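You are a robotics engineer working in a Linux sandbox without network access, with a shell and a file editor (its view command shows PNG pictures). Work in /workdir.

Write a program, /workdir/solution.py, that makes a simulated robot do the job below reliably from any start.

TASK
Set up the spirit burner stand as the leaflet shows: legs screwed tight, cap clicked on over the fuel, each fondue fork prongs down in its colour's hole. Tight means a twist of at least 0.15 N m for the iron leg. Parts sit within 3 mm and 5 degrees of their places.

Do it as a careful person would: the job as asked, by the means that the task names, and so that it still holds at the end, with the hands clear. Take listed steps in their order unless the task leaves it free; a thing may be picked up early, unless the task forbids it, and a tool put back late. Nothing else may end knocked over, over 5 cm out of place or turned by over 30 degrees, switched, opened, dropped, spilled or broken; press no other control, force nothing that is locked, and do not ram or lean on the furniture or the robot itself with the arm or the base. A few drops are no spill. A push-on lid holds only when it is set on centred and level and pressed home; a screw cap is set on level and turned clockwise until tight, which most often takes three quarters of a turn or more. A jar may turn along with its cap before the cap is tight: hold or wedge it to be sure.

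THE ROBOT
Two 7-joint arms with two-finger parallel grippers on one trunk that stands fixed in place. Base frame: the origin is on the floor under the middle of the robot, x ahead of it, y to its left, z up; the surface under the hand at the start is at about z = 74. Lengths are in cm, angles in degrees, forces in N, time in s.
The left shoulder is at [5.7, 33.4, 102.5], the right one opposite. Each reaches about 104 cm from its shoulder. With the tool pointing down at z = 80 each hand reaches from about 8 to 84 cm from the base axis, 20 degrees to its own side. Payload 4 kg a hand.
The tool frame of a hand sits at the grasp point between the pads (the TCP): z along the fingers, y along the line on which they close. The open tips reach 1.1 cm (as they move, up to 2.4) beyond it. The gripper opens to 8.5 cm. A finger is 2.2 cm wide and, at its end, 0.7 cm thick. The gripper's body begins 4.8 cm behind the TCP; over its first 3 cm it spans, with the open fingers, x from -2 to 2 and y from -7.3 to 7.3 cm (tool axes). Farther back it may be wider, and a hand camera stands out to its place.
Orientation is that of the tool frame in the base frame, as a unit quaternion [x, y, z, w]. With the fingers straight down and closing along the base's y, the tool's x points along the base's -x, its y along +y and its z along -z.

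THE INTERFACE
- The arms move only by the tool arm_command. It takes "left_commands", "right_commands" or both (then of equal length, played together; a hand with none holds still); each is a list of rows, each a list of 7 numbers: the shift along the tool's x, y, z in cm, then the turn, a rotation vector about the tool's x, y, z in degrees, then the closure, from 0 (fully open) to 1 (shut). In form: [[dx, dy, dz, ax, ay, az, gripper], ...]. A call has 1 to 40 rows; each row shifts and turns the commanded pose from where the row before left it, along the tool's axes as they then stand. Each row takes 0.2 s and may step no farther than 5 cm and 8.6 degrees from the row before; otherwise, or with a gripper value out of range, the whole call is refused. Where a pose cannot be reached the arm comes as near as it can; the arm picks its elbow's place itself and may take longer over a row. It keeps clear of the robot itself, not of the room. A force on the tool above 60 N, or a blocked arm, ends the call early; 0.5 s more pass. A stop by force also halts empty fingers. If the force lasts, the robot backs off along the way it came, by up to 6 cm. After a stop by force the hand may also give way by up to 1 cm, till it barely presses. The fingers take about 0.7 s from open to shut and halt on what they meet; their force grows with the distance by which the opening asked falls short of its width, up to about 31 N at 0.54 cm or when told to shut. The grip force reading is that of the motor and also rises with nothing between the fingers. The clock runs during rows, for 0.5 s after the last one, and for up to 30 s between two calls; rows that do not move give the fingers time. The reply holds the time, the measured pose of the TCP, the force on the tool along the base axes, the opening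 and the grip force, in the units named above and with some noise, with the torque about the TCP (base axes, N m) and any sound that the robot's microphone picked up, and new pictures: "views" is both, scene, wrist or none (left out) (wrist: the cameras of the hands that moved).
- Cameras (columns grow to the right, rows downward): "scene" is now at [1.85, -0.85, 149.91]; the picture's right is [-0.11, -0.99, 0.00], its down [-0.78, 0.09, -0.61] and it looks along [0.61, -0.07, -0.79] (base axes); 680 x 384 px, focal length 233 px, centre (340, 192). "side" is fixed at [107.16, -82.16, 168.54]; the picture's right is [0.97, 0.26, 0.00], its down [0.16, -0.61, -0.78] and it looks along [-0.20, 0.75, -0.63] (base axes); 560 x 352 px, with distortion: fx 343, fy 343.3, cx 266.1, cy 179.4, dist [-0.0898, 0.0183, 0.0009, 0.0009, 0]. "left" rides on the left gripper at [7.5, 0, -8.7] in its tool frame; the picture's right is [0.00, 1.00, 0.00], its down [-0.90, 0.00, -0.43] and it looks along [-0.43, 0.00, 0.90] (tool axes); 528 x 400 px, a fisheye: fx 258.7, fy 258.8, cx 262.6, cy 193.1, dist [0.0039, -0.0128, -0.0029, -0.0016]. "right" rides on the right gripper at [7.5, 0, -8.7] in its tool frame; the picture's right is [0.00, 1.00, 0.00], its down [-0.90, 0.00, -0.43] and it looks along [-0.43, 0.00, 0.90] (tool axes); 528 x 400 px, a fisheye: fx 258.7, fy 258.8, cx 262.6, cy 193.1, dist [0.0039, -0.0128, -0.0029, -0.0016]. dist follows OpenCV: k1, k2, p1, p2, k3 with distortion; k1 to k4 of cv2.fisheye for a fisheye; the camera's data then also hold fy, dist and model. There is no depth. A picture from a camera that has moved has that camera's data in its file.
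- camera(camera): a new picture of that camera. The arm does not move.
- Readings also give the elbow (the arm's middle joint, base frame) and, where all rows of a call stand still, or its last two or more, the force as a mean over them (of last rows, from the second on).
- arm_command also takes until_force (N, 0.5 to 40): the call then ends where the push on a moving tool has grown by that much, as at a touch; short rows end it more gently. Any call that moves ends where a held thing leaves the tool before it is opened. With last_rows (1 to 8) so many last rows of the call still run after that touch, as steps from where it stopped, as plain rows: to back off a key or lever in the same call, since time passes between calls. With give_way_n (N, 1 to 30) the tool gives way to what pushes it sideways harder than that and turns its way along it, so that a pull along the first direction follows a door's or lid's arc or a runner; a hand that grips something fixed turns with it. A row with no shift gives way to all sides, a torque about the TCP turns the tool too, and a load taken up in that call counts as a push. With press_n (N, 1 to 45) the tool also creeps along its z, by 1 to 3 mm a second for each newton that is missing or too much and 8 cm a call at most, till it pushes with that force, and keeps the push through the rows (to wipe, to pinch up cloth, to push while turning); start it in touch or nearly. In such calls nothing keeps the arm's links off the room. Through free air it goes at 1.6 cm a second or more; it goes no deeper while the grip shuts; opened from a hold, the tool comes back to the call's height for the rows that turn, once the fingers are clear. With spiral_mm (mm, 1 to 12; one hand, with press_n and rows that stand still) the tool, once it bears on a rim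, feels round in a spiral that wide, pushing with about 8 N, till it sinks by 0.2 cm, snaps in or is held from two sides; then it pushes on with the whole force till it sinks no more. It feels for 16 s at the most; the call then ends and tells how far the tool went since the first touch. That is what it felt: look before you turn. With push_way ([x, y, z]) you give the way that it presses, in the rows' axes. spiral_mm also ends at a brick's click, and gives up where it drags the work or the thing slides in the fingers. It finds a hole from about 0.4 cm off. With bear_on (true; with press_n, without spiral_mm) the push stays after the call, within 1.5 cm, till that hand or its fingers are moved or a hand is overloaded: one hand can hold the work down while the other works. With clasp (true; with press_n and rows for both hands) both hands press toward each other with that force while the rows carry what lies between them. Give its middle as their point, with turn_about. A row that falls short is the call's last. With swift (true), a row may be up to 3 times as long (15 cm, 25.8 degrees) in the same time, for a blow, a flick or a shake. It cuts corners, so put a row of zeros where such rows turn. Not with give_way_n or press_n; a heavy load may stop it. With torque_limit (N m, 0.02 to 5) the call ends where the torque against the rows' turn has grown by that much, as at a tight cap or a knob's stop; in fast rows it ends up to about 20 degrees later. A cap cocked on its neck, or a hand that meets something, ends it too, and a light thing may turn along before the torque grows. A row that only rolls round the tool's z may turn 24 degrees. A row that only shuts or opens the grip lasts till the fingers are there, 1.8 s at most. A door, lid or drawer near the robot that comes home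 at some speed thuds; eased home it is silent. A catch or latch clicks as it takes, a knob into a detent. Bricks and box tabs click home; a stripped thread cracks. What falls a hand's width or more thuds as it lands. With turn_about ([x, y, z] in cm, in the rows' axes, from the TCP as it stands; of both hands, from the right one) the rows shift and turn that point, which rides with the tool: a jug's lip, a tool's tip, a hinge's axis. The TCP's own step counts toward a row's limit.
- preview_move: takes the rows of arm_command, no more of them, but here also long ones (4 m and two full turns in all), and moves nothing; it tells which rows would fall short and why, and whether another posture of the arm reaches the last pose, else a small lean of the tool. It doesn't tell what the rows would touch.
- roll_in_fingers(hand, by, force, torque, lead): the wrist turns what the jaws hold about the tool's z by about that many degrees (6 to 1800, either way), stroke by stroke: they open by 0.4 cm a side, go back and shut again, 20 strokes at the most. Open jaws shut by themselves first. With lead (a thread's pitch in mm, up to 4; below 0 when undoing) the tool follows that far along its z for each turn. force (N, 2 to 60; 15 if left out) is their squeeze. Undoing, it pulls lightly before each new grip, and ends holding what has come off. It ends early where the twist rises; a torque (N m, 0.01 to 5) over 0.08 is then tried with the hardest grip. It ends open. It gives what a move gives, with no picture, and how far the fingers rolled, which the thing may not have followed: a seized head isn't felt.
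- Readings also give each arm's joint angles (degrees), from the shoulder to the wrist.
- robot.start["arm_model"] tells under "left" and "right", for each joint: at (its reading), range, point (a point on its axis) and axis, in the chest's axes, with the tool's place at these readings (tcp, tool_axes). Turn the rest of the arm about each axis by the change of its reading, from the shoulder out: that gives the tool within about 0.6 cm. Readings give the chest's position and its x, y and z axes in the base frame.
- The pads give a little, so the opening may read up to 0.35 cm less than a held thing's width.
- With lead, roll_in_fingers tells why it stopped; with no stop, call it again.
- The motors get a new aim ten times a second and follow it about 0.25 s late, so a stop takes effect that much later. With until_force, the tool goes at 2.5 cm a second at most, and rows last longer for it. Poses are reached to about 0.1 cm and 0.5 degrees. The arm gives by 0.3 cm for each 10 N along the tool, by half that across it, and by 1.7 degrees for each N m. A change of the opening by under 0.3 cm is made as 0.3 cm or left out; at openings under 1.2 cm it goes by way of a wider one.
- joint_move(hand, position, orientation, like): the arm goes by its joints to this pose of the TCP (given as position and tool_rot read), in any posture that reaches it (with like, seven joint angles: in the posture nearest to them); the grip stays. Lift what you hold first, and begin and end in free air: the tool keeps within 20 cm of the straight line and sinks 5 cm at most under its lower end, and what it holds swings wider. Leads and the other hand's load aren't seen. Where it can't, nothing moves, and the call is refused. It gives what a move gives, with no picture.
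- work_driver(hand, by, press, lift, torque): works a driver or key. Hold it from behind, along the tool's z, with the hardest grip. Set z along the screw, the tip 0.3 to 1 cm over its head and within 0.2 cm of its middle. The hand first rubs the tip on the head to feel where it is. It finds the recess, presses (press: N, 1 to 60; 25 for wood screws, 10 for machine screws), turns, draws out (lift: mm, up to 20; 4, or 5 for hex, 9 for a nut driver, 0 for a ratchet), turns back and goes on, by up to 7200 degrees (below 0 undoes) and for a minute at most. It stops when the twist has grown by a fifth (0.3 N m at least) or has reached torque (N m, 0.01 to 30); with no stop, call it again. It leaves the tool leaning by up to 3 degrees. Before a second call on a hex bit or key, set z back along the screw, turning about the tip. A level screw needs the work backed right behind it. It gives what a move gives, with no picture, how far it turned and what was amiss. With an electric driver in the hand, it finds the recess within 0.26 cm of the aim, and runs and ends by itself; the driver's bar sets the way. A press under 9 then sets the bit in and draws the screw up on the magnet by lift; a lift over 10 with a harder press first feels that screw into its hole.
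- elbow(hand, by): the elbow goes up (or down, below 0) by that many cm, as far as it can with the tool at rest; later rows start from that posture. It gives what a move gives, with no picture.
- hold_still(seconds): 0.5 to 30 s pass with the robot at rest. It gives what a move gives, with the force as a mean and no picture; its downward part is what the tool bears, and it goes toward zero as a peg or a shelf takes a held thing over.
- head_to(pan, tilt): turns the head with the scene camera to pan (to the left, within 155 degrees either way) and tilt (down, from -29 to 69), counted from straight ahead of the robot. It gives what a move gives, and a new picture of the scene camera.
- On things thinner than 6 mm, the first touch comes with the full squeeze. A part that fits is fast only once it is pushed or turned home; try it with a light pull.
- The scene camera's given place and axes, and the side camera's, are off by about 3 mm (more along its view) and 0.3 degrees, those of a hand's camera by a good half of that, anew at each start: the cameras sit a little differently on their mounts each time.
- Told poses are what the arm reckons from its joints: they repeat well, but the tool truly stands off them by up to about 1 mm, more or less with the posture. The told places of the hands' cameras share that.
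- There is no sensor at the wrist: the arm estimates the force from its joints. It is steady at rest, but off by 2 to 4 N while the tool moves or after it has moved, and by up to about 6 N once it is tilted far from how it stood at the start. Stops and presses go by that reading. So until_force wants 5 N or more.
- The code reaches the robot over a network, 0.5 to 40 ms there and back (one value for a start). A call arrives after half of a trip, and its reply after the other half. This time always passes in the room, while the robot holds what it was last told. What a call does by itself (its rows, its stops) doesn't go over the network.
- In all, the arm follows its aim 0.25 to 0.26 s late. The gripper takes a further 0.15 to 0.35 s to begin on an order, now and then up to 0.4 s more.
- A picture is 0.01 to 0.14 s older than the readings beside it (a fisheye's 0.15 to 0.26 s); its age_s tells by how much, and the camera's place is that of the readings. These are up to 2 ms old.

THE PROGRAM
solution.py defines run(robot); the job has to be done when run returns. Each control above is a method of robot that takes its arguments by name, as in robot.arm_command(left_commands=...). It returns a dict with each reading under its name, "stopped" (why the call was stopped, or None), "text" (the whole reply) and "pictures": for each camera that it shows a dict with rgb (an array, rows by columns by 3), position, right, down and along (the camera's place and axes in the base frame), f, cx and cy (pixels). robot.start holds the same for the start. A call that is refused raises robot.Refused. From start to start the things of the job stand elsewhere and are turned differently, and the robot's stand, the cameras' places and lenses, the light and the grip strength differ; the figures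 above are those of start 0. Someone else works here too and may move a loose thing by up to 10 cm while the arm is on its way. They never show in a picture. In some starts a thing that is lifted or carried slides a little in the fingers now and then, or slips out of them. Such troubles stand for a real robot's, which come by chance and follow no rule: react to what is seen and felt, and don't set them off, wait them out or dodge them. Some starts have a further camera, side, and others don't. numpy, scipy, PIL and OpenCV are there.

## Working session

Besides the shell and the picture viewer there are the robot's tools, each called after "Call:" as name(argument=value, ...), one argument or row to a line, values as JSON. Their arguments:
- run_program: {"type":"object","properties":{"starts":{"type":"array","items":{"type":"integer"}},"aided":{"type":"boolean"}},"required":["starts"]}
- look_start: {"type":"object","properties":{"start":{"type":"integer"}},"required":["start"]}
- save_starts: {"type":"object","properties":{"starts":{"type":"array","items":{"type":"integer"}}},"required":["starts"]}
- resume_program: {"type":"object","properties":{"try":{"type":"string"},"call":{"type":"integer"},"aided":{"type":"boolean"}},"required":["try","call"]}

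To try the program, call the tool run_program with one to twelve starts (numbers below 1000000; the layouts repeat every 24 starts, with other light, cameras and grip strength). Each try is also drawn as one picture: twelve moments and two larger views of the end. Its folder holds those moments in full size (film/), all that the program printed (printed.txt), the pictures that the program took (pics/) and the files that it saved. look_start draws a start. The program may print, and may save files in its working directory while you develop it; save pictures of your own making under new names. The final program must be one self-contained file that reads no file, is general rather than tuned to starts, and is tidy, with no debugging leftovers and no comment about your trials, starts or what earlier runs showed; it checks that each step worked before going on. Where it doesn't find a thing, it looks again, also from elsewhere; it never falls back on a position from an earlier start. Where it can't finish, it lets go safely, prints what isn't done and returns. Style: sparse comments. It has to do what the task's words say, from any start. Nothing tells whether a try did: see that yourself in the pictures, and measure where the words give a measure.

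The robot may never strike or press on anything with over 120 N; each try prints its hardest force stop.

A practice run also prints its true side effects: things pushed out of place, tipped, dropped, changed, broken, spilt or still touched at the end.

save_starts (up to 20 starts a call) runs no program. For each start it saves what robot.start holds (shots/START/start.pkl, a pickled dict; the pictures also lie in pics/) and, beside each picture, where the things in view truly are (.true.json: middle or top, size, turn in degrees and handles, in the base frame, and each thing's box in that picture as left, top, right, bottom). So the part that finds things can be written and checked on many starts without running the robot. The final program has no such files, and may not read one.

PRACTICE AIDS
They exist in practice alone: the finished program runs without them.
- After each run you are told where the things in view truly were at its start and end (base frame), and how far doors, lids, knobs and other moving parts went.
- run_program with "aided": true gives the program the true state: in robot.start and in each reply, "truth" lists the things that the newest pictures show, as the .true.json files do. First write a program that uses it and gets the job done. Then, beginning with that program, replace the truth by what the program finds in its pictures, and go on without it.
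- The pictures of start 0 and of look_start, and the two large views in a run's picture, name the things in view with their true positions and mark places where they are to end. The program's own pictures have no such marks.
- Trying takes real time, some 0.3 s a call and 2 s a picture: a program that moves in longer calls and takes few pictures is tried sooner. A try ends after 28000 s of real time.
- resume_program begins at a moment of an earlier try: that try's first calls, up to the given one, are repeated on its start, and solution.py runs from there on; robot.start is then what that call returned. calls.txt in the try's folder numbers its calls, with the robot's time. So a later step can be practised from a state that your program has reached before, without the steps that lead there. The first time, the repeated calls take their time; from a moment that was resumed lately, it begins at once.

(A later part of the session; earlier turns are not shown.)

```bash
cd /workdir; cat src/a_base.py src/b_arm.py src/c_view.py src/c_wpaint.py
```

```text
"""Sets up the spirit burner stand: cup, fuel, cap, legs, pot ring, caquelon, forks."""
import copy
import itertools
import re

import cv2
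import numpy as np
from scipy import ndimage
from scipy.sparse.csgraph import dijkstra
from scipy.spatial.transform import Rotation

X, Y, UP = np.eye(3)
DOWN = np.diag([-1.0, 1.0, -1.0])
HANDS = ("left", "right")
TABLE = 74.0


def vec(*values):
    return np.array(values, float)


def norm(v):
    return np.linalg.norm(v, axis=-1)


def unit(v):
    v = np.asarray(v, float)
    return v / np.maximum(norm(v), 1e-9)[..., None]


def turn(axis, degrees):
    return Rotation.from_rotvec(unit(axis) * np.radians(degrees)).as_matrix()


def heading(degrees):
    a = np.radians(degrees)
    return np.stack([np.cos(a), np.sin(a), 0 * a], -1)


def bearing(v):
    return np.degrees(np.arctan2(v[1], v[0]))


def wrap(degrees, period=360.0):
    return (degrees + period / 2) % period - period / 2


def between(a, b):
    return np.degrees(np.arccos(np.clip(unit(a) @ unit(b), -1, 1)))


def at_height(p, z):
    return vec(p[0], p[1], z)


def align(a, b):
    """The shortest turn that takes direction a to direction b."""
    axis = np.cross(a, b)
    return turn(axis if norm(axis) > 1e-9 else np.cross(a, [0.6, 0.8, 0.01]), between(a, b))


class Pose:
    def __init__(self, p, R=np.eye(3)):
        self.p, self.R = np.array(p, float), np.array(R, float)

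    def __matmul__(self, other):
        if isinstance(other, Pose):
            return Pose(self.p + self.R @ other.p, self.R @ other.R)
        return self.p + np.asarray(other, float) @ self.R.T

    def __add__(self, shift):
        return Pose(self.p + shift, self.R)

    def inverse(self):
        return Pose(-self.R.T @ self.p, self.R.T)

    def back(self, distance):
        return self + -distance * self.z

    def about(self, point, R):
        return Pose(point + R @ (self.p - point), R @ self.R)

    def twist_to(self, other):
        return Rotation.from_matrix(self.R.T @ other.R).as_rotvec(degrees=True)

    def toward(self, other, part):
        R = Rotation.from_rotvec(self.twist_to(other) * part, degrees=True).as_matrix()
        return Pose(self.p + (other.p - self.p) * part, self.R @ R)

    @property
    def z(self):
        return self.R[:, 2]

    @property
    def yaw(self):
        return bearing(self.R[:, 0])


def flat(p, yaw=0.0):
    return Pose(p, turn(UP, yaw))


def tool_axes(yaw, tilt=0.0):
    """Fingers down, the camera looking toward yaw; tilt swings the fingers that way too."""
    return turn(UP, yaw) @ turn(Y, -tilt) @ DOWN


class Failed(Exception):
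    pass


class Kinematics:
    """The arm's chain, reckoned from its straight posture."""

    def __init__(self, model, chest):
        self.low, self.high = np.array(model["range"], float).T
        self.axes = unit(model["axis"]) @ chest.R.T
        self.points = chest @ model["point"]
        self.tcp = chest @ model["tcp"]
        self.tool = Rotation.from_matrix(chest.R @ np.array(model["tool_axes"]).T).as_matrix()
        points, axes, tcp, tool = self.forward(-np.array([model["at"]], float))
        self.points, self.axes, self.tcp, self.tool = points[0], axes[0], tcp[0], tool[0]
        self.wrist_in_tool = self.tool.T @ (self.points[5] - self.tcp)
        a, b = self.axes[4], self.axes[5]
        self.wrist_frame = np.array([unit(np.cross(b, a)), unit(np.cross(a, np.cross(b, a))), a]).T

    def chain(self, q):
        R = np.broadcast_to(np.eye(3), (len(q), 3, 3))
        t = np.zeros((len(q), 3))
        points, axes = [], []
        for j in range(q.shape[1]):
            points.append(t + R @ self.points[j])
            axes.append(R @ self.axes[j])
            R = R @ Rotation.from_rotvec(np.radians(q[:, j, None]) * self.axes[j]).as_matrix()
            t = points[-1] - R @ self.points[j]
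        return np.stack(points, 1), np.stack(axes, 1), t, R

    def forward(self, q):
        points, axes, t, R = self.chain(q)
        return points, axes, t + R @ self.tcp, R @ self.tool

    def inverse(self, p, R, swivel, flip):
        """Joint angles for many poses at a given third joint and wrist side, and which exist."""
        wrist = p + R @ self.wrist_in_tool
        d = wrist - self.points[1]
        upper, fore = norm(self.points[3] - self.points[1]), norm(self.points[5] - self.points[3])
        span = np.clip(norm(d), 20, upper + fore - 0.2)
        bend = np.arccos((span ** 2 - upper ** 2 - fore ** 2) / (2 * upper * fore))
        q = np.zeros((len(p), 4))
        q[:, 2], q[:, 3] = swivel, np.degrees(bend)
        _, _, t, F = self.chain(q)
        w = t + F @ self.points[5] - self.points[1]
        lean = np.arccos(np.clip(d[:, 2] / np.hypot(w[:, 0], w[:, 2]), -1, 1))
        q[:, 1] = np.degrees(lean - np.arctan2(w[:, 0], w[:, 2]))
        out = np.arctan2(w[:, 1], np.hypot(w[:, 0], w[:, 2]) * np.sin(lean))
        q[:, 0] = np.degrees(np.arctan2(d[:, 1], d[:, 0]) - out) * np.sign(self.axes[0, 2])
        free = [0, 1, 3]
        for _ in range(5):
            points, axes, t, F = self.chain(q)
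            w = t + F @ self.points[5]
            miss = wrist - w
            J = np.cross(axes[:, free], w[:, None] - points[:, free])
            step = np.linalg.solve(J @ J.transpose(0, 2, 1) + 0.5 * np.eye(3), J @ miss[..., None])
            q[:, free] += np.clip(np.degrees(step[..., 0]), -10, 10)
        M = self.wrist_frame.T @ F.transpose(0, 2, 1) @ R @ self.tool.T @ self.wrist_frame
        side = np.where(flip, -1.0, 1.0)
        rest = np.degrees([np.arctan2(side * M[:, 1, 2], side * M[:, 0, 2]),
                           side * np.arccos(np.clip(M[:, 2, 2], -1, 1)),
                           np.arctan2(side * M[:, 2, 1], -side * M[:, 2, 0])]).T
        q = wrap(np.c_[q, rest])
        return q, norm(miss) < 0.3

    def margin(self, q):
        return np.minimum(q - self.low, self.high - q)


MOUNT = Pose([7.505, 0, -8.74], np.array([[0, 1, 0], [-0.9028, 0, -0.43], [-0.43, 0, 0.9028]]).T)
MOUNT.R = Rotation.from_matrix(MOUNT.R).as_matrix()


def finger_tip(opening):
    """How far the finger tips reach beyond the TCP."""
    return np.interp(opening, [0, 1.7, 3.4, 5.1, 6.8, 8.5], [2.42, 2.42, 2.3, 2.06, 1.67, 1.1])


def box_edges(low, high, count=7):
    grid = np.array(list(itertools.product(np.linspace(0, 1, count), repeat=3)))
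    grid = grid[((grid == 0) | (grid == 1)).sum(1) >= 2]
    return np.array(low) + grid * (np.array(high) - np.array(low))


class View:
    """One picture with its camera's geometry; a hand's view knows the tool's pose too."""

    def __init__(self, picture, mount=MOUNT, opening=None):
        self.rgb = np.asarray(picture["rgb"], np.float32)[..., :3]
        axes = np.array([picture["right"], picture["down"], picture["along"]], float).T
        self.pose = Pose(picture["position"], Rotation.from_matrix(axes).as_matrix())
        self.focal = vec(picture["f"], picture.get("fy", picture["f"]))
        self.centre = vec(picture["cx"], picture["cy"])
        self.lens = picture["dist"] if picture.get("model") == "fisheye" else None
        self.free = np.zeros(self.rgb.shape[:2], np.uint8)
        self.free[2:-2, 2:-2] = 1
        self.tool = None
        if self.lens is not None:
            rows, columns = np.indices(self.free.shape)
            self.free[np.hypot(columns - self.centre[0], rows - self.centre[1]) > 262] = 0
            self.tool = self.pose @ MOUNT.inverse()
            self.pose = self.tool @ mount
            if opening is not None:
                self.hide_gripper(opening)

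    def bent(self, angle):
        return angle * np.polyval([*self.lens[::-1], 1], angle * angle)

    def project(self, points):
        local = (np.asarray(points, float) - self.pose.p) @ self.pose.R
        if self.lens is None:
            return self.centre + self.focal * local[..., :2] / np.maximum(local[..., 2:], 1e-3)
        off = norm(local[..., :2]) + 1e-12
        angle = np.minimum(np.arctan2(off, local[..., 2]), 1.6)
        return self.centre + self.focal * local[..., :2] * (self.bent(angle) / off)[..., None]

    def rays(self, pixels):
        off = (np.asarray(pixels, float) - self.centre) / self.focal
        if self.lens is None:
            return unit(np.concatenate([off, np.ones_like(off[..., :1])], -1)) @ self.pose.R.T
        angle = radius = norm(off)[..., None] + 1e-9
        for _ in range(8):
            angle = angle * radius / self.bent(angle)
        return np.concatenate([off / radius * np.sin(angle), np.cos(angle)], -1) @ self.pose.R.T

    def on_level(self, pixels, z):
        rays = self.rays(pixels)
        return self.pose.p + rays * (z - self.pose.p[2]) / np.minimum(rays[..., 2:], -1e-3)

    def sample(self, image, pixels):
        grid = np.clip(pixels, -9, 9999).astype(np.float32)
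        shape, count = grid.shape[:-1], grid.size // 2
        grid = np.resize(grid, (count // 256 + 1, 256, 2))
        values = cv2.remap(image, grid, None, cv2.INTER_LINEAR).reshape(-1, *image.shape[2:])
        return values[:count].reshape(shape + image.shape[2:])

    def sees(self, pixels):
        return self.sample(self.free, pixels) > 0

    def hide(self, points, border=3):
        hull = cv2.convexHull(np.round(self.project(points)).astype(np.int32).clip(-3000, 3000))
        cv2.fillConvexPoly(self.free, hull, 0)
        cv2.polylines(self.free, [hull], True, 0, 2 * border + 1)

    def hide_gripper(self, opening):
        half, tip = opening / 2, finger_tip(opening)
        root = box_edges([-1.95, 0.6, -8], [1.95, 2.0, -7.5])
        knuckle = box_edges([-1.95, half + 0.3, tip - 5.2], [1.95, half + 1.4, tip - 4.1])
        link = box_edges([-1.4, half + 1, tip - 5.6], [1.4, half + 3.2, tip - 4.2])
        parts = (box_edges([-1.1, half, tip - 3.8], [1.1, half + 0.8, tip]),
                 box_edges([-0.7, half + 0.5, tip - 4.5], [0.8, half + 1.5, tip - 0.9]),
                 np.r_[root, knuckle], np.r_[root + [0, 4.5, 0], link], np.r_[root, link],
                 box_edges([-1.7, 0, -8], [1.7, 2.6, -4.8]))
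        for part, side in itertools.product(parts, (1, -1)):
            self.hide(self.tool @ (part * [1, side, 1]))


BRIGHT = vec(1, 1, 1) / 3
DARK = -BRIGHT


def edge(points, tangent, outward, tone):
    """Edge samples, one row each; a tone, or any of up to three, weighs the colours so that the inside is higher."""
    return np.hstack(np.broadcast_arrays(np.asarray(points, float), tangent, outward, *np.resize(tone, (3, 3))))


def moved(edges, pose):
    return np.c_[pose @ edges[:, :3], edges[:, 3:6] @ pose.R.T, edges[:, 6:9] @ pose.R.T, edges[:, 9:]]


def segment(a, b, outward, tone, spacing=0.4):
    a, b = np.array(a, float), np.array(b, float)
    parts = np.linspace(0, 1, max(2, int(norm(b - a) / spacing) + 1))[:, None]
    return edge(a + parts * (b - a), unit(b - a), outward, tone)


def circle(radius, z, tone, centre=(0, 0), count=72, inward=False):
    out = heading(np.arange(count) * 360 / count)
    return edge(vec(*centre, z) + radius * out, np.cross(UP, out), -out if inward else out, tone)


def facing(edges, eye):
    """The cosine between each edge's outward way and the way to the eye."""
    return (unit(eye - edges[:, :3]) * edges[:, 6:9]).sum(1)


def wall(top, depth, eye):
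    """The outline of a wall below its top edge: its foot where it faces the eye."""
    edges = top.copy()
    edges[facing(top, eye) > 0, 2] -= depth
    return edges


def wire(a, b, width, eye, spacing=0.3):
    """A thin shiny line, lighter or darker than what is behind it; it has no tone."""
    return segment(a, b, width * unit(np.cross(np.subtract(b, a), eye - np.array(a))), (0, 0, 0), spacing)


def edge_profiles(view, edges, pose, reach):
    """How sharply the tone falls outward across each edge, within reach pixels of it."""
    points = pose @ edges[:, :3]
    pixels = view.project(points)
    along = unit(view.project(points + 0.01 * edges[:, 3:6] @ pose.R.T) - pixels)
    normal = along[:, ::-1] * [1, -1]
    out = 100 * (normal * (view.project(points + 0.01 * edges[:, 6:9] @ pose.R.T) - pixels)).sum(1)
    normal *= np.where(out < 0, -1, 1)[:, None]
    steps = np.arange(-reach - 3, reach + 3.1, 0.5)
    track = pixels[:, None] + steps[:, None] * normal[:, None]

    def across(track, along):
        return sum(view.sample(view.rgb, track + k * along[:, None]) for k in (-1, 0, 1)) / 3

    colours = across(track, along)
    tones = colours @ edges[:, 9:18].reshape(-1, 3, 3).transpose(0, 2, 1)
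    fall = -5 * ndimage.gaussian_filter1d(tones, 1.6, axis=1, order=1, mode="nearest").min(2)
    thin = np.flatnonzero(~edges[:, 9:12].any(1))
    if len(thin):
        aside = (np.maximum(np.abs(out[thin]), 1.6)[:, None] * normal[thin])[:, None]
        left, right = (across(track[thin] + k * aside, along[thin]) for k in (1, -1))
        odd = np.minimum(norm(colours[thin] - left), norm(colours[thin] - right)) - norm(left - right) / 2
        width = np.clip(np.median(np.abs(out[thin])) * 0.6, 1, 5)
        fall[thin] = ndimage.gaussian_filter1d(np.maximum(odd, 0), width, axis=1, mode="nearest")
    level = ndimage.uniform_filter1d(colours.mean(2), 11, axis=1)
    fall = fall / (level + 25) * view.sees(track)
    return pixels, normal, steps[6:-6], fall[:, 6:-6], view.sees(pixels)


def nudged(pose, x, frame):
    """The pose shifted (cm) and turned (degrees) along the axes of a frame and about its origin."""
    return pose.about(frame.p, Rotation.from_rotvec(frame.R @ x[3:6], degrees=True).as_matrix()) + frame.R @ x[:3]


class Fit:
    """Moves a model until its edges lie on those in the views.

    Slack is the spread allowed in the frame, fringe that of the pixels by which all edges show too far out.
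    """

    def __init__(self, views, outline, pose, slack, reaches, frame, in_sight=None, fringe=0.2):
        spread = np.maximum(np.r_[slack, fringe], 1e-5)
        x = np.zeros(7)
        self.pose, self.shift, self.spread = pose, x[:6], spread[:6]
        for reach in reaches:
            rows = [self.measure(view, outline, pose, x, frame, reach, in_sight) for view in views]
            J, miss, weight, self.edges = (np.concatenate(part) for part in zip(*rows))
            self.count = len(miss)
            if self.count < 12:
                self.score = 0.0
                return
            step = np.zeros(7)
            for scale in np.geomspace(max(reach / 2, 0.6), max(reach / 6, 0.45), 7):
                w = weight / (1 + ((miss - J @ step) / scale) ** 2) ** 2
                H = J.T @ (J * w[:, None]) + np.diag(spread ** -2.0)
                step = np.linalg.solve(H, J.T @ (w * miss) - x / spread ** 2)
            x = x + step
            self.found = (np.abs(miss - J @ step) < 1.0) & (weight > 0.15)
            self.pose, self.score = nudged(pose, x, frame), self.found.mean()
            self.shift, self.spread = x[:6], np.sqrt(np.diag(np.linalg.inv(H)))[:6]

    @property
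    def matched(self):
        return self.score * self.count

    @staticmethod
    def measure(view, outline, start, x, frame, reach, in_sight):
        pose = nudged(start, x, frame)
        edges = outline(pose.inverse() @ view.pose.p)
        pixels, normal, steps, fall, seen = edge_profiles(view, edges, pose, reach)
        if in_sight is not None:
            seen &= in_sight(pose @ edges[:, :3], view.pose.p)
        peaks = np.where((fall[:, 1:-1] >= fall[:, :-2]) & (fall[:, 1:-1] > fall[:, 2:]), fall[:, 1:-1], 0)
        best = 1 + np.argmax(peaks / (1 + (steps[1:-1] / reach) ** 2), 1)
        row = np.arange(len(edges))
        a, b, c = fall[row, best - 1], fall[row, best], fall[row, best + 1]
        miss = steps[best] + np.clip(0.25 * (a - c) / np.minimum(a - 2 * b + c, -1e-9), -0.3, 0.3) - x[6]
        strength = np.maximum(peaks[row, best - 1], 0)
        J = [((view.project(nudged(start, x + 0.01 * d, frame) @ edges[:, :3]) - pixels) * normal).sum(1) * 100
             for d in np.eye(7)[:6]]
        weight = strength ** 2 / (strength ** 2 + 0.1 ** 2)
        return np.c_[np.array(J).T, np.ones(len(edges))][seen], miss[seen], weight[seen], edges[seen]


# Ranges of log(red / green), log(blue / green) and log brightness, all relative to the table top.
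PAINTS = {
    "wood": ((-0.07, 0.07), (-0.07, 0.05), (-0.5, 0.3)),
    "ground": ((-0.08, 0.2), (-0.2, 0.06), (-0.65, 0.3)),
    "cork": ((0.07, 0.22), (-0.11, 0.05), (-0.9, -0.28)),
    "pine": ((-0.03, 0.09), (-0.24, -0.12), (-0.5, 0.15)),
    "copper": ((0.28, 1.3), (-0.9, -0.08), (-2.4, -0.2)),
    "gel": ((-1.2, -0.35), (0.18, 0.48), (-0.7, 0.3)),
    "grey": ((-0.22, -0.04), (0.1, 0.3), (-0.75, 0.4)),
    "iron": ((-0.25, 0.2), (-0.3, 0.35), (-3.5, -0.85)),
    "hole": ((-0.3, 0.3), (-0.3, 0.35), (-3.5, -0.6)),
    "brass": ((-0.06, 0.3), (-1.3, -0.27), (-1.4, 0.15)),
    "orange": ((0.2, 0.6), (-0.8, -0.18), (-0.9, 0.15)),
    "cream": ((-0.14, -0.03), (-0.03, 0.1), (-0.5, 0.35)),
    "red": ((0.38, 1.2), (-0.12, 0.2), (-1.3, 0.0)),
    "yellow": ((-0.15, 0.15), (-1.4, -0.35), (-0.8, 0.25)),
    "green": ((-0.9, -0.28), (-0.6, -0.12), (-1.3, 0.05)),
    "blue": ((-0.55, -0.15), (0.4, 0.85), (-1.2, 0.05)),
}


def patch(paint, points, normals=(0, 0, 0)):
    """Points of one paint; with normals they count only where they face the eye."""
    points = np.array(points, float).reshape(-1, 3)
    return paint, points, np.broadcast_to(np.array(normals, float), points.shape)


def around(radius, z, count=12, centre=(0, 0)):
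    return vec(*centre, z) + radius * heading(np.arange(count) * 360 / count)


def lattice(xs, ys, zs):
    return np.stack(np.meshgrid(xs, ys, zs), -1).reshape(-1, 3).astype(float)


class Painted:
    """A view as maps of how well each pixel matches each paint."""

    def __init__(self, view, table_colour):
        self.view, self.maps = view, {}
        logs = np.log((view.rgb + 10) / (table_colour + 10)).astype(np.float32)
        self.shades = (logs[..., 0] - logs[..., 1], logs[..., 2] - logs[..., 1], logs.mean(2))

    def map(self, paint):
        if paint not in self.maps:
            off = sum((np.maximum(np.maximum(low - shade, shade - high), 0) / soft) ** 2
                      for shade, (low, high), soft in zip(self.shades, PAINTS[paint], (0.06, 0.06, 0.2)))
            self.maps[paint] = np.exp(-off).astype(np.float32)
        return self.maps[paint]

    def match(self, patches, stance, spots):
        """How well the patches agree with the picture at each spot: rows of x, y and yaw."""
        R = Rotation.from_rotvec(spots[:, 2:] * UP, degrees=True).as_matrix() @ stance.R
        p = np.c_[spots[:, :2], 0 * spots[:, 0]] + stance.p[2] * UP
        p += Rotation.from_rotvec(spots[:, 2:] * UP, degrees=True).apply(stance.p * [1, 1, 0])
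        return self.agreement(patches, p, R)

    def agreement(self, patches, p, R):
        doubt = np.zeros(len(p))
        for paint, points, normals in patches:
            points = p[:, None] + points @ R.transpose(0, 2, 1)
            faces = ((self.view.pose.p - points) * (normals @ R.transpose(0, 2, 1))).sum(-1) >= 0
            pixels = self.view.project(points)
            seen = faces & self.view.sees(pixels)
            hits = (self.view.sample(self.map(paint), pixels) * seen).sum(1)
            doubt += (faces.sum(1) + 0.1) / (hits + 0.35 * (faces & ~seen).sum(1) + 0.01)
        return len(patches) / doubt

    def near(self, look, pose):
        """The best match within 2 cm of a pose."""
        point = (pose @ look.stance.inverse() @ look.pivot) * [1, 1, 0]
        steps = np.linspace(-2, 2, 11)
        return self.match(look.keys + look.patches, pose + -point, point + lattice(steps, steps, [-8, -4, 0, 4, 8])).max()

    def search(self, look, low, high, count=1):
        """The best matches within the corners low and high, as pairs of a score and a pose."""
        stance = Pose(-look.pivot * [1, 1, 0]) @ look.stance
        step = max(look.step, np.sqrt(np.prod(high - low) / 30000))
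        spots = lattice(np.arange(low[0], high[0], step), np.arange(low[1], high[1], step), [0])
        score = self.match(look.keys, stance, spots)
        spots = spots[[i for i in np.argsort(-score)[:500] if score[i] > 0.35]]
        if not len(spots):
            return []
        yaws = np.arange(0, look.period, look.turn)
        spots = (spots[:, None] + yaws[:, None] * UP).reshape(-1, 3)
        patches, found = look.keys + look.patches, []
        score = self.match(patches, stance, spots)
        for _ in range(count + 2):
            best = spots[np.argmax(score)]
            score[norm(spots[:, :2] - best[:2]) < 2.5] = 0
            for scale in (0.4, 0.2):
                near = np.arange(-3, 4) * scale
                trials = best + lattice(near * step, near * step, near * look.turn * (len(yaws) > 1))
                fine = self.match(patches, stance, trials)
                best = np.average(trials, 0, np.exp((fine - fine.max()) * 80))
            found.append((fine.max(), flat([*best[:2], 0], best[2]) @ stance))
        return sorted(found, key=lambda pair: -pair[0])


class Look:
    """How a thing is painted in one stance; the keys look the same at any yaw about the pivot."""

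    def __init__(self, keys, patches=(), stance=flat([0, 0, TABLE]), pivot=(0, 0, 0), period=360, turn=10, step=0.6):
        self.keys, self.patches, self.stance = list(keys), list(patches), stance
        self.pivot = stance @ pivot
        self.period, self.turn, self.step = period if patches else turn, turn, step
```

```bash
cd /workdir; cat src/d_solid.py src/e_parts.py
```

```text
class Solid:
    """A box, or an upright drum, in the frame of its thing."""

    def __init__(self, low, high, drum=False, bevel=0.0, R=np.eye(3)):
        low, high = np.array(low, float), np.array(high, float)
        self.frame = Pose(R @ (low + high) / 2, R)
        self.half, self.drum, self.bevel = (high - low) / 2, drum, bevel

    def distance(self, pose, points):
        q = np.abs((pose @ self.frame).inverse() @ points)
        if self.drum:
            q = np.stack([np.hypot(q[..., 0], q[..., 1]), q[..., 2]], -1) - self.half[1:]
        else:
            q = q - self.half
        return norm(np.maximum(q, 0)) + np.minimum(q.max(-1), 0)

    def crossing(self, pose, points, eye):
        """Whether the line from the eye meets it before, and behind, each point."""
        local = (pose @ self.frame).inverse()
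        a = local @ points
        d = unit(local @ eye - a) + 1e-9
        ends = np.sort([(-self.half - a) / d, (self.half - a) / d], 0)
        if self.drum:
            A, B = (d[:, :2] ** 2).sum(1), (a * d)[:, :2].sum(1)
            root = np.sqrt(np.maximum(B * B - A * ((a[:, :2] ** 2).sum(1) - self.half[0] ** 2), 0))
            ends[:, :, :2] = np.array([(-B - root) / A, (-B + root) / A])[..., None]
        enter, leave = ends[0].max(1), ends[1].min(1)
        met = leave > enter + 0.02
        return met & (leave > 0.15), met & (enter < -0.15)

    def skin(self):
        """Points on its edges, 2 cm apart at the most."""
        steps = [np.linspace(-h, h, int(h) + 2) for h in self.half]
        if self.drum:
            ring = self.half[0] * heading(np.linspace(0, 360, int(3 * self.half[0]) + 4, endpoint=False))
            return self.frame @ np.concatenate([ring + z * UP for z in steps[2]])
        grid = np.array(list(itertools.product(*steps)))
        return self.frame @ grid[np.isclose(np.abs(grid), self.half).sum(1) >= 2]

    def outline(self, eye, tone, spacing=0.3):
        eye, core = self.frame.inverse() @ eye, self.half - self.bevel
        corners, lines = [], []
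        if self.drum:
            out = heading(np.linspace(0, 360, int(2 * np.pi * core[0] / spacing) + 8, endpoint=False))
            corners = [(out * core[0] + end * core[2], np.cross(UP, out), out, end) for end in (UP, -UP)]
            if norm(eye[:2]) > self.half[0]:
                spread = np.degrees(np.arccos(self.half[0] / norm(eye[:2])))
                for side in heading(bearing(eye) + vec(spread, -spread)):
                    middle, rise = side * self.half[0], UP * max(core[2] - 0.15, 0)
                    lines.append(segment(middle - rise, middle + rise + 1e-3 * UP, side, tone, spacing))
        else:
            for axis, s, t in itertools.product(range(3), (1, -1), (1, -1)):
                along, a, b = np.roll(np.eye(3), -axis, 0) * [[1], [s], [t]]
                steps = np.linspace(-1, 1, int(2 * core[axis] / spacing) + 3)[1:-1, None]
                corners.append(((a + b + steps * along) * core, along, a, b))
        for points, along, a, b in corners:
            to_a, to_b = (((eye - points) * n).sum(1, keepdims=True) for n in (a, b))
            out = unit(np.abs(to_b) * a + np.abs(to_a) * b)
            lines.append(edge(points + self.bevel * out, along, out, tone)[(to_a * to_b < 0)[:, 0]])
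        return moved(np.concatenate(lines), self.frame)


def drum(radius, bottom, top, centre=(0, 0), bevel=0.0):
    x, y = centre
    return Solid([x - radius, y - radius, bottom], [x + radius, y + radius, top], True, bevel)


HERE = Pose([0, 0, 0])


def unhidden(edges, eye, solids):
    for solid in solids:
        edges = edges[~solid.crossing(HERE, edges[:, :3], eye)[0]]
    return edges


class Lathe:
    """A turned shape: rows of radius and height from the foot upward."""

    def __init__(self, *profile):
        self.profile = np.array([(0, profile[0][1]), *profile, (0, profile[-1][1])], float)

    def first_met(self, points, ways):
        """The height at which each ray first runs into the shape, or -1."""
        track = points[:, None] + np.linspace(0.12, 10, 100)[:, None] * ways[:, None]
        radii = np.interp(track[..., 2], self.profile[:, 1], self.profile[:, 0], 0, 0)
        inside = norm(track[..., :2]) < radii - 0.02
        return np.where(inside.any(1), track[np.arange(len(track)), inside.argmax(1), 2], -1)

    def outline(self, eye, tone, spacing=0.2):
        """Its visible outline, and the height of what lies behind each edge."""
        lines, slopes = [], unit(np.diff(self.profile, axis=0))
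        for (r, z), (next_r, next_z), (dr, dz) in zip(self.profile, self.profile[1:], slopes):
            cosine = (r + dr / dz * (eye[2] - z)) / norm(eye[:2]) if dz > 0 else 1
            for side in heading(bearing(eye) + np.degrees(np.arccos(cosine)) * vec(1, -1)) if abs(cosine) < 1 else ():
                lines.append(segment(side * r + z * UP, side * next_r + next_z * UP, side * dz - dr * UP, tone, spacing)[1:-1])
        for (r, z), below, above in zip(self.profile[1:], slopes, slopes[1:]):
            rim = circle(r, z, tone, count=int(2 * np.pi * r / spacing) + 8)
            a, b = (rim[:, 6:9] * dz - dr * UP for dr, dz in (below, above))
            to_a, to_b = (((eye - rim[:, :3]) * n).sum(1, keepdims=True) for n in (a, b))
            rim[:, 6:9] = unit(np.abs(to_b) * a + np.abs(to_a) * b)
            lines.append(rim[(to_a * to_b < 0)[:, 0] & (below[0] * above[1] > below[1] * above[0])])
        edges = np.concatenate(lines)
        ways = unit(eye - edges[:, :3])
        seen = self.first_met(edges[:, :3], ways) < 0
        return edges[seen], self.first_met(edges[seen, :3], -ways[seen])


BLUISH, REDDISH, ORANGE = vec(-1, 0, 1), vec(1, -1.25, 0), vec(1, -0.5, -1)
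TINTS = {"red": vec(0.6, -1, 0), "yellow": vec(0.3, 0.4, -1), "green": vec(-1, 1, 0), "blue": vec(-1, 0, 1)}


def lying(p, yaw):
    return Pose(p, turn(UP, yaw) @ turn(Y, 90))


def pinch(point, yaw, tilt, width, floor):
    """The tool pose whose fingers close over the point and reach down to the floor height."""
    lean = np.sin(np.radians(tilt))
    tips = at_height(point, floor + 1.1 * abs(lean)) + 0.9 * lean * heading(yaw)
    return Pose(tips, tool_axes(yaw, tilt)).back(finger_tip(width))


class Hold:
    """Grips, in a part's frame, on a place of this width; the fingers open to gape around it."""

    def __init__(self, pose, width, gape, grasps):
        self.width, self.gape = width, gape
        self.grips = [pose.inverse() @ tool for tool, _ in grasps]
        self.costs = np.array([cost for _, cost in grasps])


class Thing:
    """Something on the table. Its origin is the middle of its foot; symmetry is a turn that leaves it the same."""
    solids, looks, outline, farthest, symmetry = (), (), None, 100, 360
    pivot, slant, slack = vec(0, 0, 0), 8, vec(0.8, 0.8, 0, 0, 0, 6)

    def __init__(self, name):
        self.name, self.pose, self.home = name, None, None
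        self.sure, self.hints, self.refuted, self.spoilt = False, [], [], []
        self.skin = np.concatenate([solid.skin() for solid in self.solids])
        self.middle = (self.skin.min(0) + self.skin.max(0)) / 2
        self.radius = norm(self.skin - self.middle).max()

    @property
    def centre(self):
        return self.pose @ self.middle

    def look_for(self, pose):
        return min(self.looks, key=lambda look: abs(look.stance.z[2] - pose.z[2]))

    def alike(self, a, b):
        """Whether two roughly found poses agree."""
        look = self.look_for(a)
        pivot, level = look.stance.inverse() @ look.pivot, look.stance.R[0]
        turned = wrap(bearing(a.R @ level) - bearing(b.R @ level), look.period)
        return norm(a @ pivot - b @ pivot) < 3 and abs(turned) < 20 and abs(a.z[2] - b.z[2]) < 0.5

    def is_at(self, pose):
        return self.pose is not None and self.alike(pose, self.pose)

    def turned_right(self, pose, view):
        return pose

    def nearest(self, pose):
        """The same place, unrolled if it lies, else turned as near to the known pose as the symmetry allows."""
        if pose.z[2] < 0.7:
            return Pose(pose.p, turn(UP, bearing(pose.z)) @ turn(Y, between(pose.z, UP)))
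        if self.pose.z[2] < 0.7:
            return pose
        return pose @ flat([0, 0, 0], self.symmetry * round(wrap(self.pose.yaw - pose.yaw) / self.symmetry))

    def holds(self, pose, fine):
        """A fine hold is one that serves to fit the part, any other only to move it."""
        pose = self.levelled(pose)
        return [Hold(pose, self.width, self.gape, self.grasps(pose, fine))]

    def levelled(self, pose):
        return pose.about(pose @ self.pivot, align(pose.z, UP if pose.z[2] > 0.7 else pose.z * [1, 1, 0]))


class Board(Thing):
    """Its origin lies under the burner's seat, its x points to the fork block."""
    plate = Solid([-9.93, -9.45, 0], [17.45, 9.45, 2], bevel=0.15)
    block = Solid([12.5, -8.2, 2], [16.5, 8.2, 7])
    seat = drum(3.05, 2, 2.7)
    studs = 6.4 * heading(vec(90, 210, 330)) + 2 * UP
    solids = (plate, block, seat, *(drum(0.235, 2, 2.8, stud[:2]) for stud in studs))
    holes = {colour: vec(14.5, 4 * i - 6, 7.05) for i, colour in enumerate(TINTS)}
    width, gape, play, pivot = 6.1, 8.4, 2.0, vec(5, 0, 2)
    discs = [patch(colour, around(0.8, 7, 6, hole[:2])) for colour, hole in holes.items()]
    border = [patch("cork", lattice([-9.1, -5, 0, 5], [-8.6, 8.6], [2])),
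              patch("wood", np.r_[lattice([-9, -4, 1, 6], [-11.8, 11.8], [1]), lattice([-12.3], [-8, 0, 8], [1])])]
    looks = [Look([patch("cork", np.r_[around(4.5, 2), around(8.3, 2, 20)])], discs[2:] + border, turn=5, step=1.0),
             Look(discs[:1], discs[1:] + 3 * border[:1] + border[1:], pivot=holes["red"], turn=6)]

    def outline(self, eye):
        low = [self.plate.outline(eye, DARK, 1.0), self.seat.outline(eye, (DARK, BLUISH)),
               wall(circle(2.58, 2.7, (DARK, BLUISH), count=48, inward=True), 0.7, eye),
               *(stud.outline(eye, (BRIGHT, BLUISH)) for stud in self.solids[3:])]
        discs = [circle(1.35, 7.05, TINTS[colour], hole[:2], 24) for colour, hole in self.holes.items()]
        holes = [circle(0.47, 7.05, DARK, hole[:2], 12) for hole in self.holes.values()]
        return np.concatenate([unhidden(np.concatenate(low), eye, [self.block]), *discs, *holes])

    def grasps(self, pose, fine):
        return [(pinch(pose.p, yaw, tilt, self.width, pose.p[2] + 2.1), abs(tilt) / 30)
                for yaw in range(0, 360, 15) for tilt in (0, 12, -12, 24, -24, 36, -36)]


class Leaflet(Thing):
    """Its origin is the middle of the sheet's lower edge, its x points to the reader."""
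    sheet = Solid([-0.6, -21, 0], [0.2, 21, 29.9], R=turn(Y, -27))
    solids = (sheet, Solid([-19.5, -21, 0], [-7, 21, 12]), Solid([-7, -21, 0], [0, 21, 0.6]))
    farthest = 112
    across, lean = np.linspace(-20, 20, 7), turn(Y, -27).T
    looks = [Look([patch("grey", around(3, 0, 6, (-9.5, 0)))],
                  [patch("grey", lattice([0], across, [1, 4, 10, 16]) @ lean, X),
                   patch("grey", lattice([0], across, [22, 28.5]) @ lean, X),
                   patch("ground", lattice([1.5, 3.5], across, [0])),
                   patch("ground", lattice([0], [-22.5, 22.5], [1, 3, 5]) @ lean)], pivot=(-9.5, 0, 0), turn=8, step=2.5),
             Look([patch("grey", around(5, 0, 8, (-9.5, 0)))],
                  [patch("grey", lattice([-18.5, -12, -5], across, [0.3]), -X),
                   patch("ground", lattice([-20.5, 5], across, [0])),
                   patch("ground", lattice([-18, -13, -8], [-22.5, 22.5], [0]))], pivot=(-9.5, 0, 0), turn=8, step=2.5)]


class Rest(Thing):
    solids = (Solid([-8.5, -8.5, 0], [8.5, 8.5, 1.55]),)
    looks = [Look([patch("pine", np.r_[around(3, 0.6, 8), around(6, 0.6)])],
                  [patch("pine", lattice([-7, -3.5, 0, 3.5, 7], [-8, -4.2, 0, 4.2, 8], [0.6])),
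                   patch("wood", np.r_[lattice([-10, 10], [-8, -4.2, 0, 4.2, 8], [0.3]),
                                       lattice([-8, -4, 0, 4, 8], [-10, 10], [0.3])])], period=90, step=1.0)]


class Part(Thing):
    """A thing to be fitted. Steady and sliding say how far it may shift and turn between the fingers."""
    symmetry, play, tolerance = 0.1, 1.6, 0.4
    steady, sliding = vec(0.015, 0.05, 0.1, 0.2, 0.15, 0.2), vec(0.15, 0.1, 0.8, 0.5, 8, 0.5)

    def laid(self, spot):
        """The poses in which it may be put down at a spot on the table."""
        return self.stood(spot)

    def stood(self, spot):
        return [flat(spot, yaw) for yaw in range(0, 360, 30)]

    def trued(self, pose, view, pads):
        return pose

    def places(self, goal):
        return [goal @ flat([0, 0, 0], yaw) for yaw in range(0, 360, max(15, self.symmetry))]


class Round(Part):
    grip_floor, slant, slack = 0.3, 30, vec(0.8, 0.8, 0, 0, 0, 0)

    def grasps(self, pose, fine):
        tilts = (0, 12, -12) if fine else (0, 12, -12, 24, -24, 36, -36, 45, -45)
        floor = pose.p[2] + (self.grip_floor if fine else 0.3)
        return [(pinch(pose.p, yaw, tilt, self.width, floor), abs(tilt) / (8 if fine else 30))
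                for yaw in range(0, 360, 15) for tilt in tilts]


class Cup(Round):
    solids = (drum(2.5, 0, 2.35),)
    width, gape, grip_floor, pivot = 4.9, 7.2, 0.95, 2 * UP
    looks = [Look([patch("copper", np.r_[around(2, 2.4), around(1, 2.4, 6)]), patch("ground", around(4.3, 1.2, 16))])]

    def outline(self, eye):
        tones = (REDDISH, BRIGHT, DARK)
        rim = circle(2.5, 2.35, tones, count=48)
        return np.r_[self.solids[0].outline(eye, tones), rim[facing(rim, eye) > 0], circle(2.16, 2.35, tones, count=48)]


class Tin(Round):
    solids = (drum(2.05, 0, 2.8),)
    width, gape, grip_floor, pivot = 4.1, 6.4, 1.5, 2.8 * UP
    looks = [Look([patch("gel", np.r_[around(1.4, 2.8), around(0.6, 2.8, 4)]), patch("ground", around(4, 2, 16))])]

    def outline(self, eye):
        return circle(1.85, 2.8, BLUISH, count=60)


class Cap(Round):
    solids = (drum(2.85, 0, 2.2),)
    width, gape, pivot = 5.7, 7.8, 2.2 * UP
    looks = [Look([patch("grey", around(2.3, 2.2, 16)), patch("hole", around(0.25, 2.2, 3)),
                   patch("ground", around(4.4, 1.4, 16))])]

    def outline(self, eye):
        tones = (BLUISH, BRIGHT, DARK)
        rim = circle(2.85, 2.2, tones, count=60)
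        return np.r_[self.solids[0].outline(eye, tones), rim[facing(rim, eye) > 0],
                     wall(circle(0.755, 2.2, tones, count=24, inward=True), 0.27, eye)]


class Ring(Part):
    solids = (drum(7.8, 0, 0.82), drum(5.6, 0.82, 1.5))
    width, gape, symmetry = 4.05, 6.2, 120
    steady, sliding = vec(0.05, 0.1, 0.1, 1.5, 0.5, 0.5), vec(0.3, 0.15, 0.5, 6, 6, 3)
    holes = Board.studs - 1.18 * UP
    looks = [Look([patch("iron", np.r_[around(7.2, 1, 24), around(4.5, 1, 16)]), patch("ground", around(2.3, 0.5)),
                   patch("ground", around(9, 0.5, 24))], step=1.0)]

    def outline(self, eye):
        found = [self.solids[0].outline(eye, (DARK, BLUISH), 0.5),
                 wall(circle(3.75, 0.82, (DARK, BLUISH), count=48, inward=True), 0.82, eye)]
        for hole in self.holes:
            rim, slope = circle(0.42, 0.82, (DARK, BLUISH), hole[:2], 20, True), (eye - hole) / (eye - hole)[2]
            found.append(wall(rim, 0.82, eye)[np.abs(rim[:, 6:8] @ slope[:2]) >= slope[:2] @ slope[:2]])
        return np.concatenate(found)

    def turned_right(self, pose, view):
        """The pose turned so that its holes lie where they show."""
        pixels = [view.project(pose @ around(radius, 0.6, 360)) for radius in (6.4, 5.75, 7.1)]
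        hole, inner, outer = (view.sample(view.rgb, ring) for ring in pixels)
        odd = np.minimum(norm(hole - inner), norm(hole - outer)) * np.all([view.sees(ring) for ring in pixels], 0)
        odd = np.sqrt(ndimage.gaussian_filter1d(odd, 2, mode="wrap")).reshape(3, 120).sum(0)
        return pose @ flat([0, 0, 0], wrap(np.argmax(odd) - 90, 120))

    def grasps(self, pose, fine):
        """Across the flat, with one of the holes under the camera."""
        found = []
        for hole, side, off, tilt in itertools.product((90, 210, 330), (1, -1), (60, 45, 75, 30), (0, 12, -12, 24, -24)):
            way = pose.yaw + hole + side * off
            tool = pinch(pose.p + 5.78 * heading(way), way + 90 * side, tilt, self.width, pose.p[2] + 0.12)
            found.append((tool, abs(tilt) / (8 if fine else 30) + abs(off - 60) / 40))
        return found


class Pot(Part):
    """Its x points along the handle."""
    solids = (drum(6.42, 0, 6.2), Solid([6, -1.2, 3.7], [13.4, 1.2, 6.8]))
    width, gape, symmetry, pivot = 0.55, 3.4, 360, 6 * UP
    steady, sliding = vec(0.05, 0.1, 0.1, 2, 0.5, 1), vec(0.3, 0.15, 0.6, 6, 8, 4)
    looks = [Look([patch("orange", around(6.17, 6.2, 24)), patch("cream", np.r_[around(5, 6.2), around(2.5, 6.2, 6)]),
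                   patch("orange", around(6.3, 4, 24), around(1, -0.25, 24))],
                  [patch("orange", lattice([9, 10, 11, 12, 12.8], [-0.6, 0.6], [5.4]))], turn=8, step=0.8)]

    def outline(self, eye):
        root, end = vec(7.5, 0, 4.83), vec(12.8, 0, 5.5)
        aside = unit(np.cross(end - root, eye - root))
        handle = np.concatenate([segment(root + 0.98 * out, end + 1.19 * out, out, ORANGE, 0.3) for out in (aside, -aside)])
        rim = circle(6.4, 6.18, ORANGE, count=90)
        return np.r_[circle(5.92, 6.18, vec(-0.6, 0.5, 0.5), count=90), unhidden(handle, eye, self.solids[:1]),
                     rim[(facing(rim, eye) < -0.05) & (rim[:, 0] < 6)]]

    def grasps(self, pose, fine):
        """On the rim, best with the handle in the camera's sight."""
        found = []
        for way, side, tilt in itertools.product(range(60, 301, 15), (1, -1), (0, 12, -12, 24, -24)):
            tool = pinch(pose @ (6.15 * heading(way)), pose.yaw + way + 90 * side, tilt, self.width, pose.p[2] + 3.8)
            found.append((tool, abs(tilt) / (10 if fine else 30) + (0 if 50 < side * wrap(way) < 125 else 1.5)))
        return found


class Leg(Part):
    solids = (drum(1.24, 0, 1.2), drum(0.56, 1.2, 5), drum(1.25, 5, 6.85), drum(0.7, 6.85, 8.5), drum(0.3, 8.5, 9.4))
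    shape = Lathe((1.24, 0), (1.24, 0.95), (0.555, 1.57), (0.555, 4.98), (1.05, 4.98), (1.24, 5.2), (1.24, 6.6),
                  (1.0, 6.85), (0.555, 6.85), (0.7, 8.48), (0.31, 8.48), (0.31, 9.18), (0.1, 9.4))
    width, gape, collar, pivot, slant = 2.48, 4.8, 5.95, 4.7 * UP, 30
    looks = [Look([patch("brass", around(0.6, collar, 4))],
                  [patch("iron", lattice([0], [-0.7, 0, 0.7], [0.6])), patch("iron", lattice([0], [0], [2, 3, 4.1, 8])),
                   patch("ground", np.r_[lattice([0], [-2, 2], [2.6, 3.8, 9]), lattice([0], [0], [-1.8, 10.8])])],
                  lying([0, 0, TABLE + 1.25], 0), (0, 0, collar)),
             Look([patch("brass", around(1, 6.4, 8)), patch("iron", around(0.8, 0.8, 6)),
                   patch("iron", lattice([0], [0], [2, 3, 4, 8, 8.7])), patch("ground", around(3.2, 0, 12))])]
    glint = Look([patch("brass", np.r_[around(1, 0), around(0.5, 0, 6)])], stance=flat([0, 0, TABLE + 4]), step=0.4)

    def outline(self, eye):
        edges, behind = self.shape.outline(eye, DARK)
        brass, on_brass = (np.abs(z - 5.92) < 0.95 for z in (edges[:, 2], behind))
        edges[brass, 9:] = np.tile([0.2, 0, -1], 3)
        return edges[(behind < 0) | on_brass & ~brass]

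    def laid(self, spot):
        return [lying(spot + 1.25 * UP - 5 * heading(yaw), yaw) @ flat([0, 0, 0], roll)
                for yaw in range(0, 360, 30) for roll in (0, 24, -24)]

    def holds(self, pose, fine):
        """A lying leg can also be taken by its stem, with the hand leaning across it."""
        if fine or pose.z[2] > 0.7:
            return super().holds(pose, fine)
        pose = self.levelled(pose)
        stem, grasps = pose @ (3.3 * UP), []
        for roll, tilt, side in itertools.product((0, 14, -14, 21, -21, 27, -27, 31, -31), (0, 18, -18), (0, 180)):
            R = turn(pose.z, roll) @ tool_axes(bearing(pose.z) + side, tilt)
            beyond = (1.1 - np.abs(R[2, :2]) @ [1.1, 1.8]) / -R[2, 2]
            if beyond > -0.05:
                grasps.append((Pose(stem, R).back(finger_tip(1.1) - beyond), 1 + (roll / 15) ** 2 + abs(tilt) / 9))
        return [*super().holds(pose, fine), Hold(pose, 1.1, 2.1, grasps)]

    def grasps(self, pose, fine):
        collar = pose @ (self.collar * UP)
        if pose.z[2] > 0.7:
            return [(Pose(collar, tool_axes(yaw, tilt)).back(1.4), abs(tilt) / 30)
                    for yaw in range(0, 360, 15) for tilt in ((0,) if fine else (0, 15, -15, 30, -30, 45, -45))]
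        yaw, found = bearing(pose.z), []
        for tilt, side in itertools.product((45, 35, 25) if fine else range(-45, 46, 15), (0, 1)):
            tool = pinch(collar, yaw + 180 * side, tilt * (2 * side - 1), self.width, collar[2] - 1.1)
            found.append((tool, abs(tilt - 40 * fine) / 30))
        return found


class Fork(Part):
    """Its origin is between the points of the prongs, its z runs to the handle."""
    handle = Solid([-0.55, -0.55, 13], [0.55, 0.55, 22], bevel=0.1)
    solids = (handle, Solid([-0.2, -0.4, 0], [0.2, 0.4, 13]))
    width, gape, play, tolerance = 1.1, 3.0, 1.1, 2.5
    pivot, sliding = 17.5 * UP, vec(0.06, 0.1, 0.8, 0.5, 0.5, 0.5)

    def __init__(self, colour):
        super().__init__(colour + " fork")
        self.colour = colour
        self.looks = [Look([patch(colour, [0, 0, 17.5])],
                           [patch(colour, lattice([0], [0], np.linspace(13.4, 21.6, 9))),
                            patch("ground", np.r_[lattice([0], [-1.5, 1.5], [14, 17.5, 21]), lattice([0], [0], [23.2])])],
                           lying([0, 0, TABLE + 0.55], 0), self.pivot, 180, 6, 0.5)]

    def outline(self, eye):
        shaft = unhidden(wire(2.8 * UP, 12.6 * UP, 0.42, eye), eye, [self.handle])
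        handle = self.handle.outline(eye, TINTS[self.colour], 0.25)
        ends = handle[np.abs(handle[:, 5]) < 0.5]
        return np.r_[handle, ends, ends, shaft]

    def spun(self, pose, degrees=180):
        return pose.about(pose @ self.pivot, turn(pose.R[:, 0], degrees))

    def shaft(self, pose, view):
        """How plainly a shaft shows at about its place."""
        trials = [self.spun(pose, off) for off in range(-6, 7)]
        return max(np.median(edge_profiles(view, wire(3 * UP, 12 * UP, 0.42, trial.inverse() @ view.pose.p),
                                           trial, 2)[3], 0).max() for trial in trials)

    def turned_right(self, pose, view):
        """The lying pose or its reverse: as the fork is known to point or, if it is not, as its shaft shows."""
        known = self.sure and not self.stands
        return max((pose, self.spun(pose)), key=lambda trial: trial.z @ self.pose.z if known else self.shaft(trial, view))

    def in_view(self, pose, view):
        return view.sees(view.project(pose @ [[0, 0, -0.3], [0, 0, 2.3]])).all()

    def is_reversed(self, pose, view):
        return self.in_view(pose, view) and self.prongs(pose, view)[1] + 3 * self.shaft(pose, view) < 0.5

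    def prongs(self, pose, view):
        """The point, in the fork's frame, between the points of the prongs as they show, and how plainly they do."""
        ys, zs = np.arange(-30, 31) * 0.025, np.arange(-120, 220) * 0.05
        pixels = view.project(pose @ lattice([0], ys, zs)).reshape(len(ys), len(zs), 2)
        strip = ndimage.gaussian_filter(view.sample(view.rgb, pixels), (1, 1.5, 0))

        def contrast(odd, colour):
            return np.tanh(10 * np.maximum(odd, 0) / (colour.mean(2) + 25)) * view.sees(pixels)[24:37]

        def line(at):
            left, middle, right = (strip[24 + at + k:37 + at + k] for k in (-9, 0, 9))
            return contrast(np.minimum(norm(middle - left), norm(middle - right)) - norm(left - right) / 3, middle)

        def mean(shown, first, last):
            return np.mean([np.roll(shown, -k, 1) for k in range(first, last)], 0)

        pair, gap = (np.sqrt(line(-12) * line(12)) + line(-12) + line(12)) / 3, strip[24:37]
        ends = mean(pair, -2, 10) - mean(pair, -14, -2) + mean(pair, 34, 46) - mean(pair, 49, 61)
        crotch = contrast(norm(mean(gap, 43, 46) - mean(gap, 47, 50)) / 4, gap)
        score = mean(pair, -2, 46) + 0.3 * ends + 0.2 * crotch
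        likely = score - 0.8 * np.tanh((zs / 1.5) ** 2)
        near = np.exp(30 * (likely - likely.max()))
        i, j = ndimage.center_of_mass(near * (near > 0.1))
        return vec(0, ys[24] + 0.025 * i, zs[0] + 0.05 * j), score[round(i), round(j)]

    def trued(self, pose, view, pads):
        """The pose swung about the pads so that the prongs lie where they show."""
        seen, plain = self.prongs(pose, view)
        if plain < 0.6 or not self.in_view(pose, view):
            return pose
        eye, arm = view.pose.p, pose.p - pads.p
        ray = unit(pose @ seen - eye)
        nearest = eye + ray * (ray @ (pads.p - eye)) - pads.p
        return pose.about(pads.p, align(arm, nearest + ray * np.sqrt(max(arm @ arm - nearest @ nearest, 0))))

    @property
    def stands(self):
        return self.pose.z[2] > 0.7

    @property
    def slant(self):
        return 45 if self.stands else 8

    def laid(self, spot):
        return [lying(spot + 0.55 * UP - 13 * heading(yaw), yaw) for yaw in range(0, 360, 30)]

    def stood(self, spot):
        return []

    def grasps(self, pose, fine):
        """A fine one leans toward the prongs, so that they stay in the camera's sight."""
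        point, yaw = pose @ (15.8 * UP), bearing(pose.z)
        if fine:
            floor = max(point[2] - 1.1, TABLE + 0.1)
            return [(pinch(point, yaw, -tilt, self.width, floor), abs(tilt - 45) / 15) for tilt in (50, 45, 40)]
        return [(pinch(point, yaw + side, tilt, self.width, point[2] - 0.42), abs(tilt) / 30)
                for tilt in range(-45, 46, 15) for side in (0, 180)]


class World:
    def __init__(self):
        self.board, self.leaflet, self.rest = Board("board"), Leaflet("leaflet"), Rest("fork rest")
        self.cup, self.tin, self.cap = Cup("burner cup"), Tin("fuel tin"), Cap("burner cap")
        self.legs = [Leg(f"leg {number}") for number in (1, 2, 3)]
        self.ring, self.pot = Ring("pot ring"), Pot("caquelon")
        self.forks = [Fork(colour) for colour in Board.holes]
        self.parts = [self.cup, self.tin, self.cap, *self.legs, self.ring, self.pot, *self.forks]
        self.things = [self.board, self.leaflet, self.rest, *self.parts]
        self.low, self.high = vec(14, -90), vec(112, 90)

    def known(self, skip=()):
        return [thing for thing in self.things if thing.pose is not None and thing not in skip]

    def put(self, thing, pose):
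        """Sets a thing's pose; the fitted parts go along with the board."""
        thing.pose = pose
        if thing.home is not None:
            thing.home = self.board.pose.inverse() @ pose
        for part in self.parts:
            if thing is self.board and part.home is not None:
                part.pose = pose @ part.home

    def room(self, points, radii, skip=(), most=4.0):
        """The gap between each set of spheres and the things, up to most."""
        shape = points.shape[:-1]
        points, radii = points.reshape(-1, 3), np.broadcast_to(radii, shape).ravel()
        gap = np.full(len(points), most)
        low = np.flatnonzero(points[:, 2] - radii < TABLE + 28 + most)
        points, radii = points[low], radii[low]
        for thing in self.known(skip):
            near = np.flatnonzero(((points - thing.centre) ** 2).sum(1) < (thing.radius + radii + most) ** 2)
            for solid in set(thing.solids) - set(skip) if len(near) else ():
                gap[low[near]] = np.minimum(gap[low[near]], solid.distance(thing.pose, points[near]) - radii[near])
        return gap.reshape(shape).min(-1)

    def in_sight(self, points, eye, skip=()):
        seen = np.ones(len(points), bool)
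        for thing in self.known([self.rest, *skip]):
            for solid in thing.solids:
                seen &= ~solid.crossing(thing.pose, points, eye)[0]
        return seen
```

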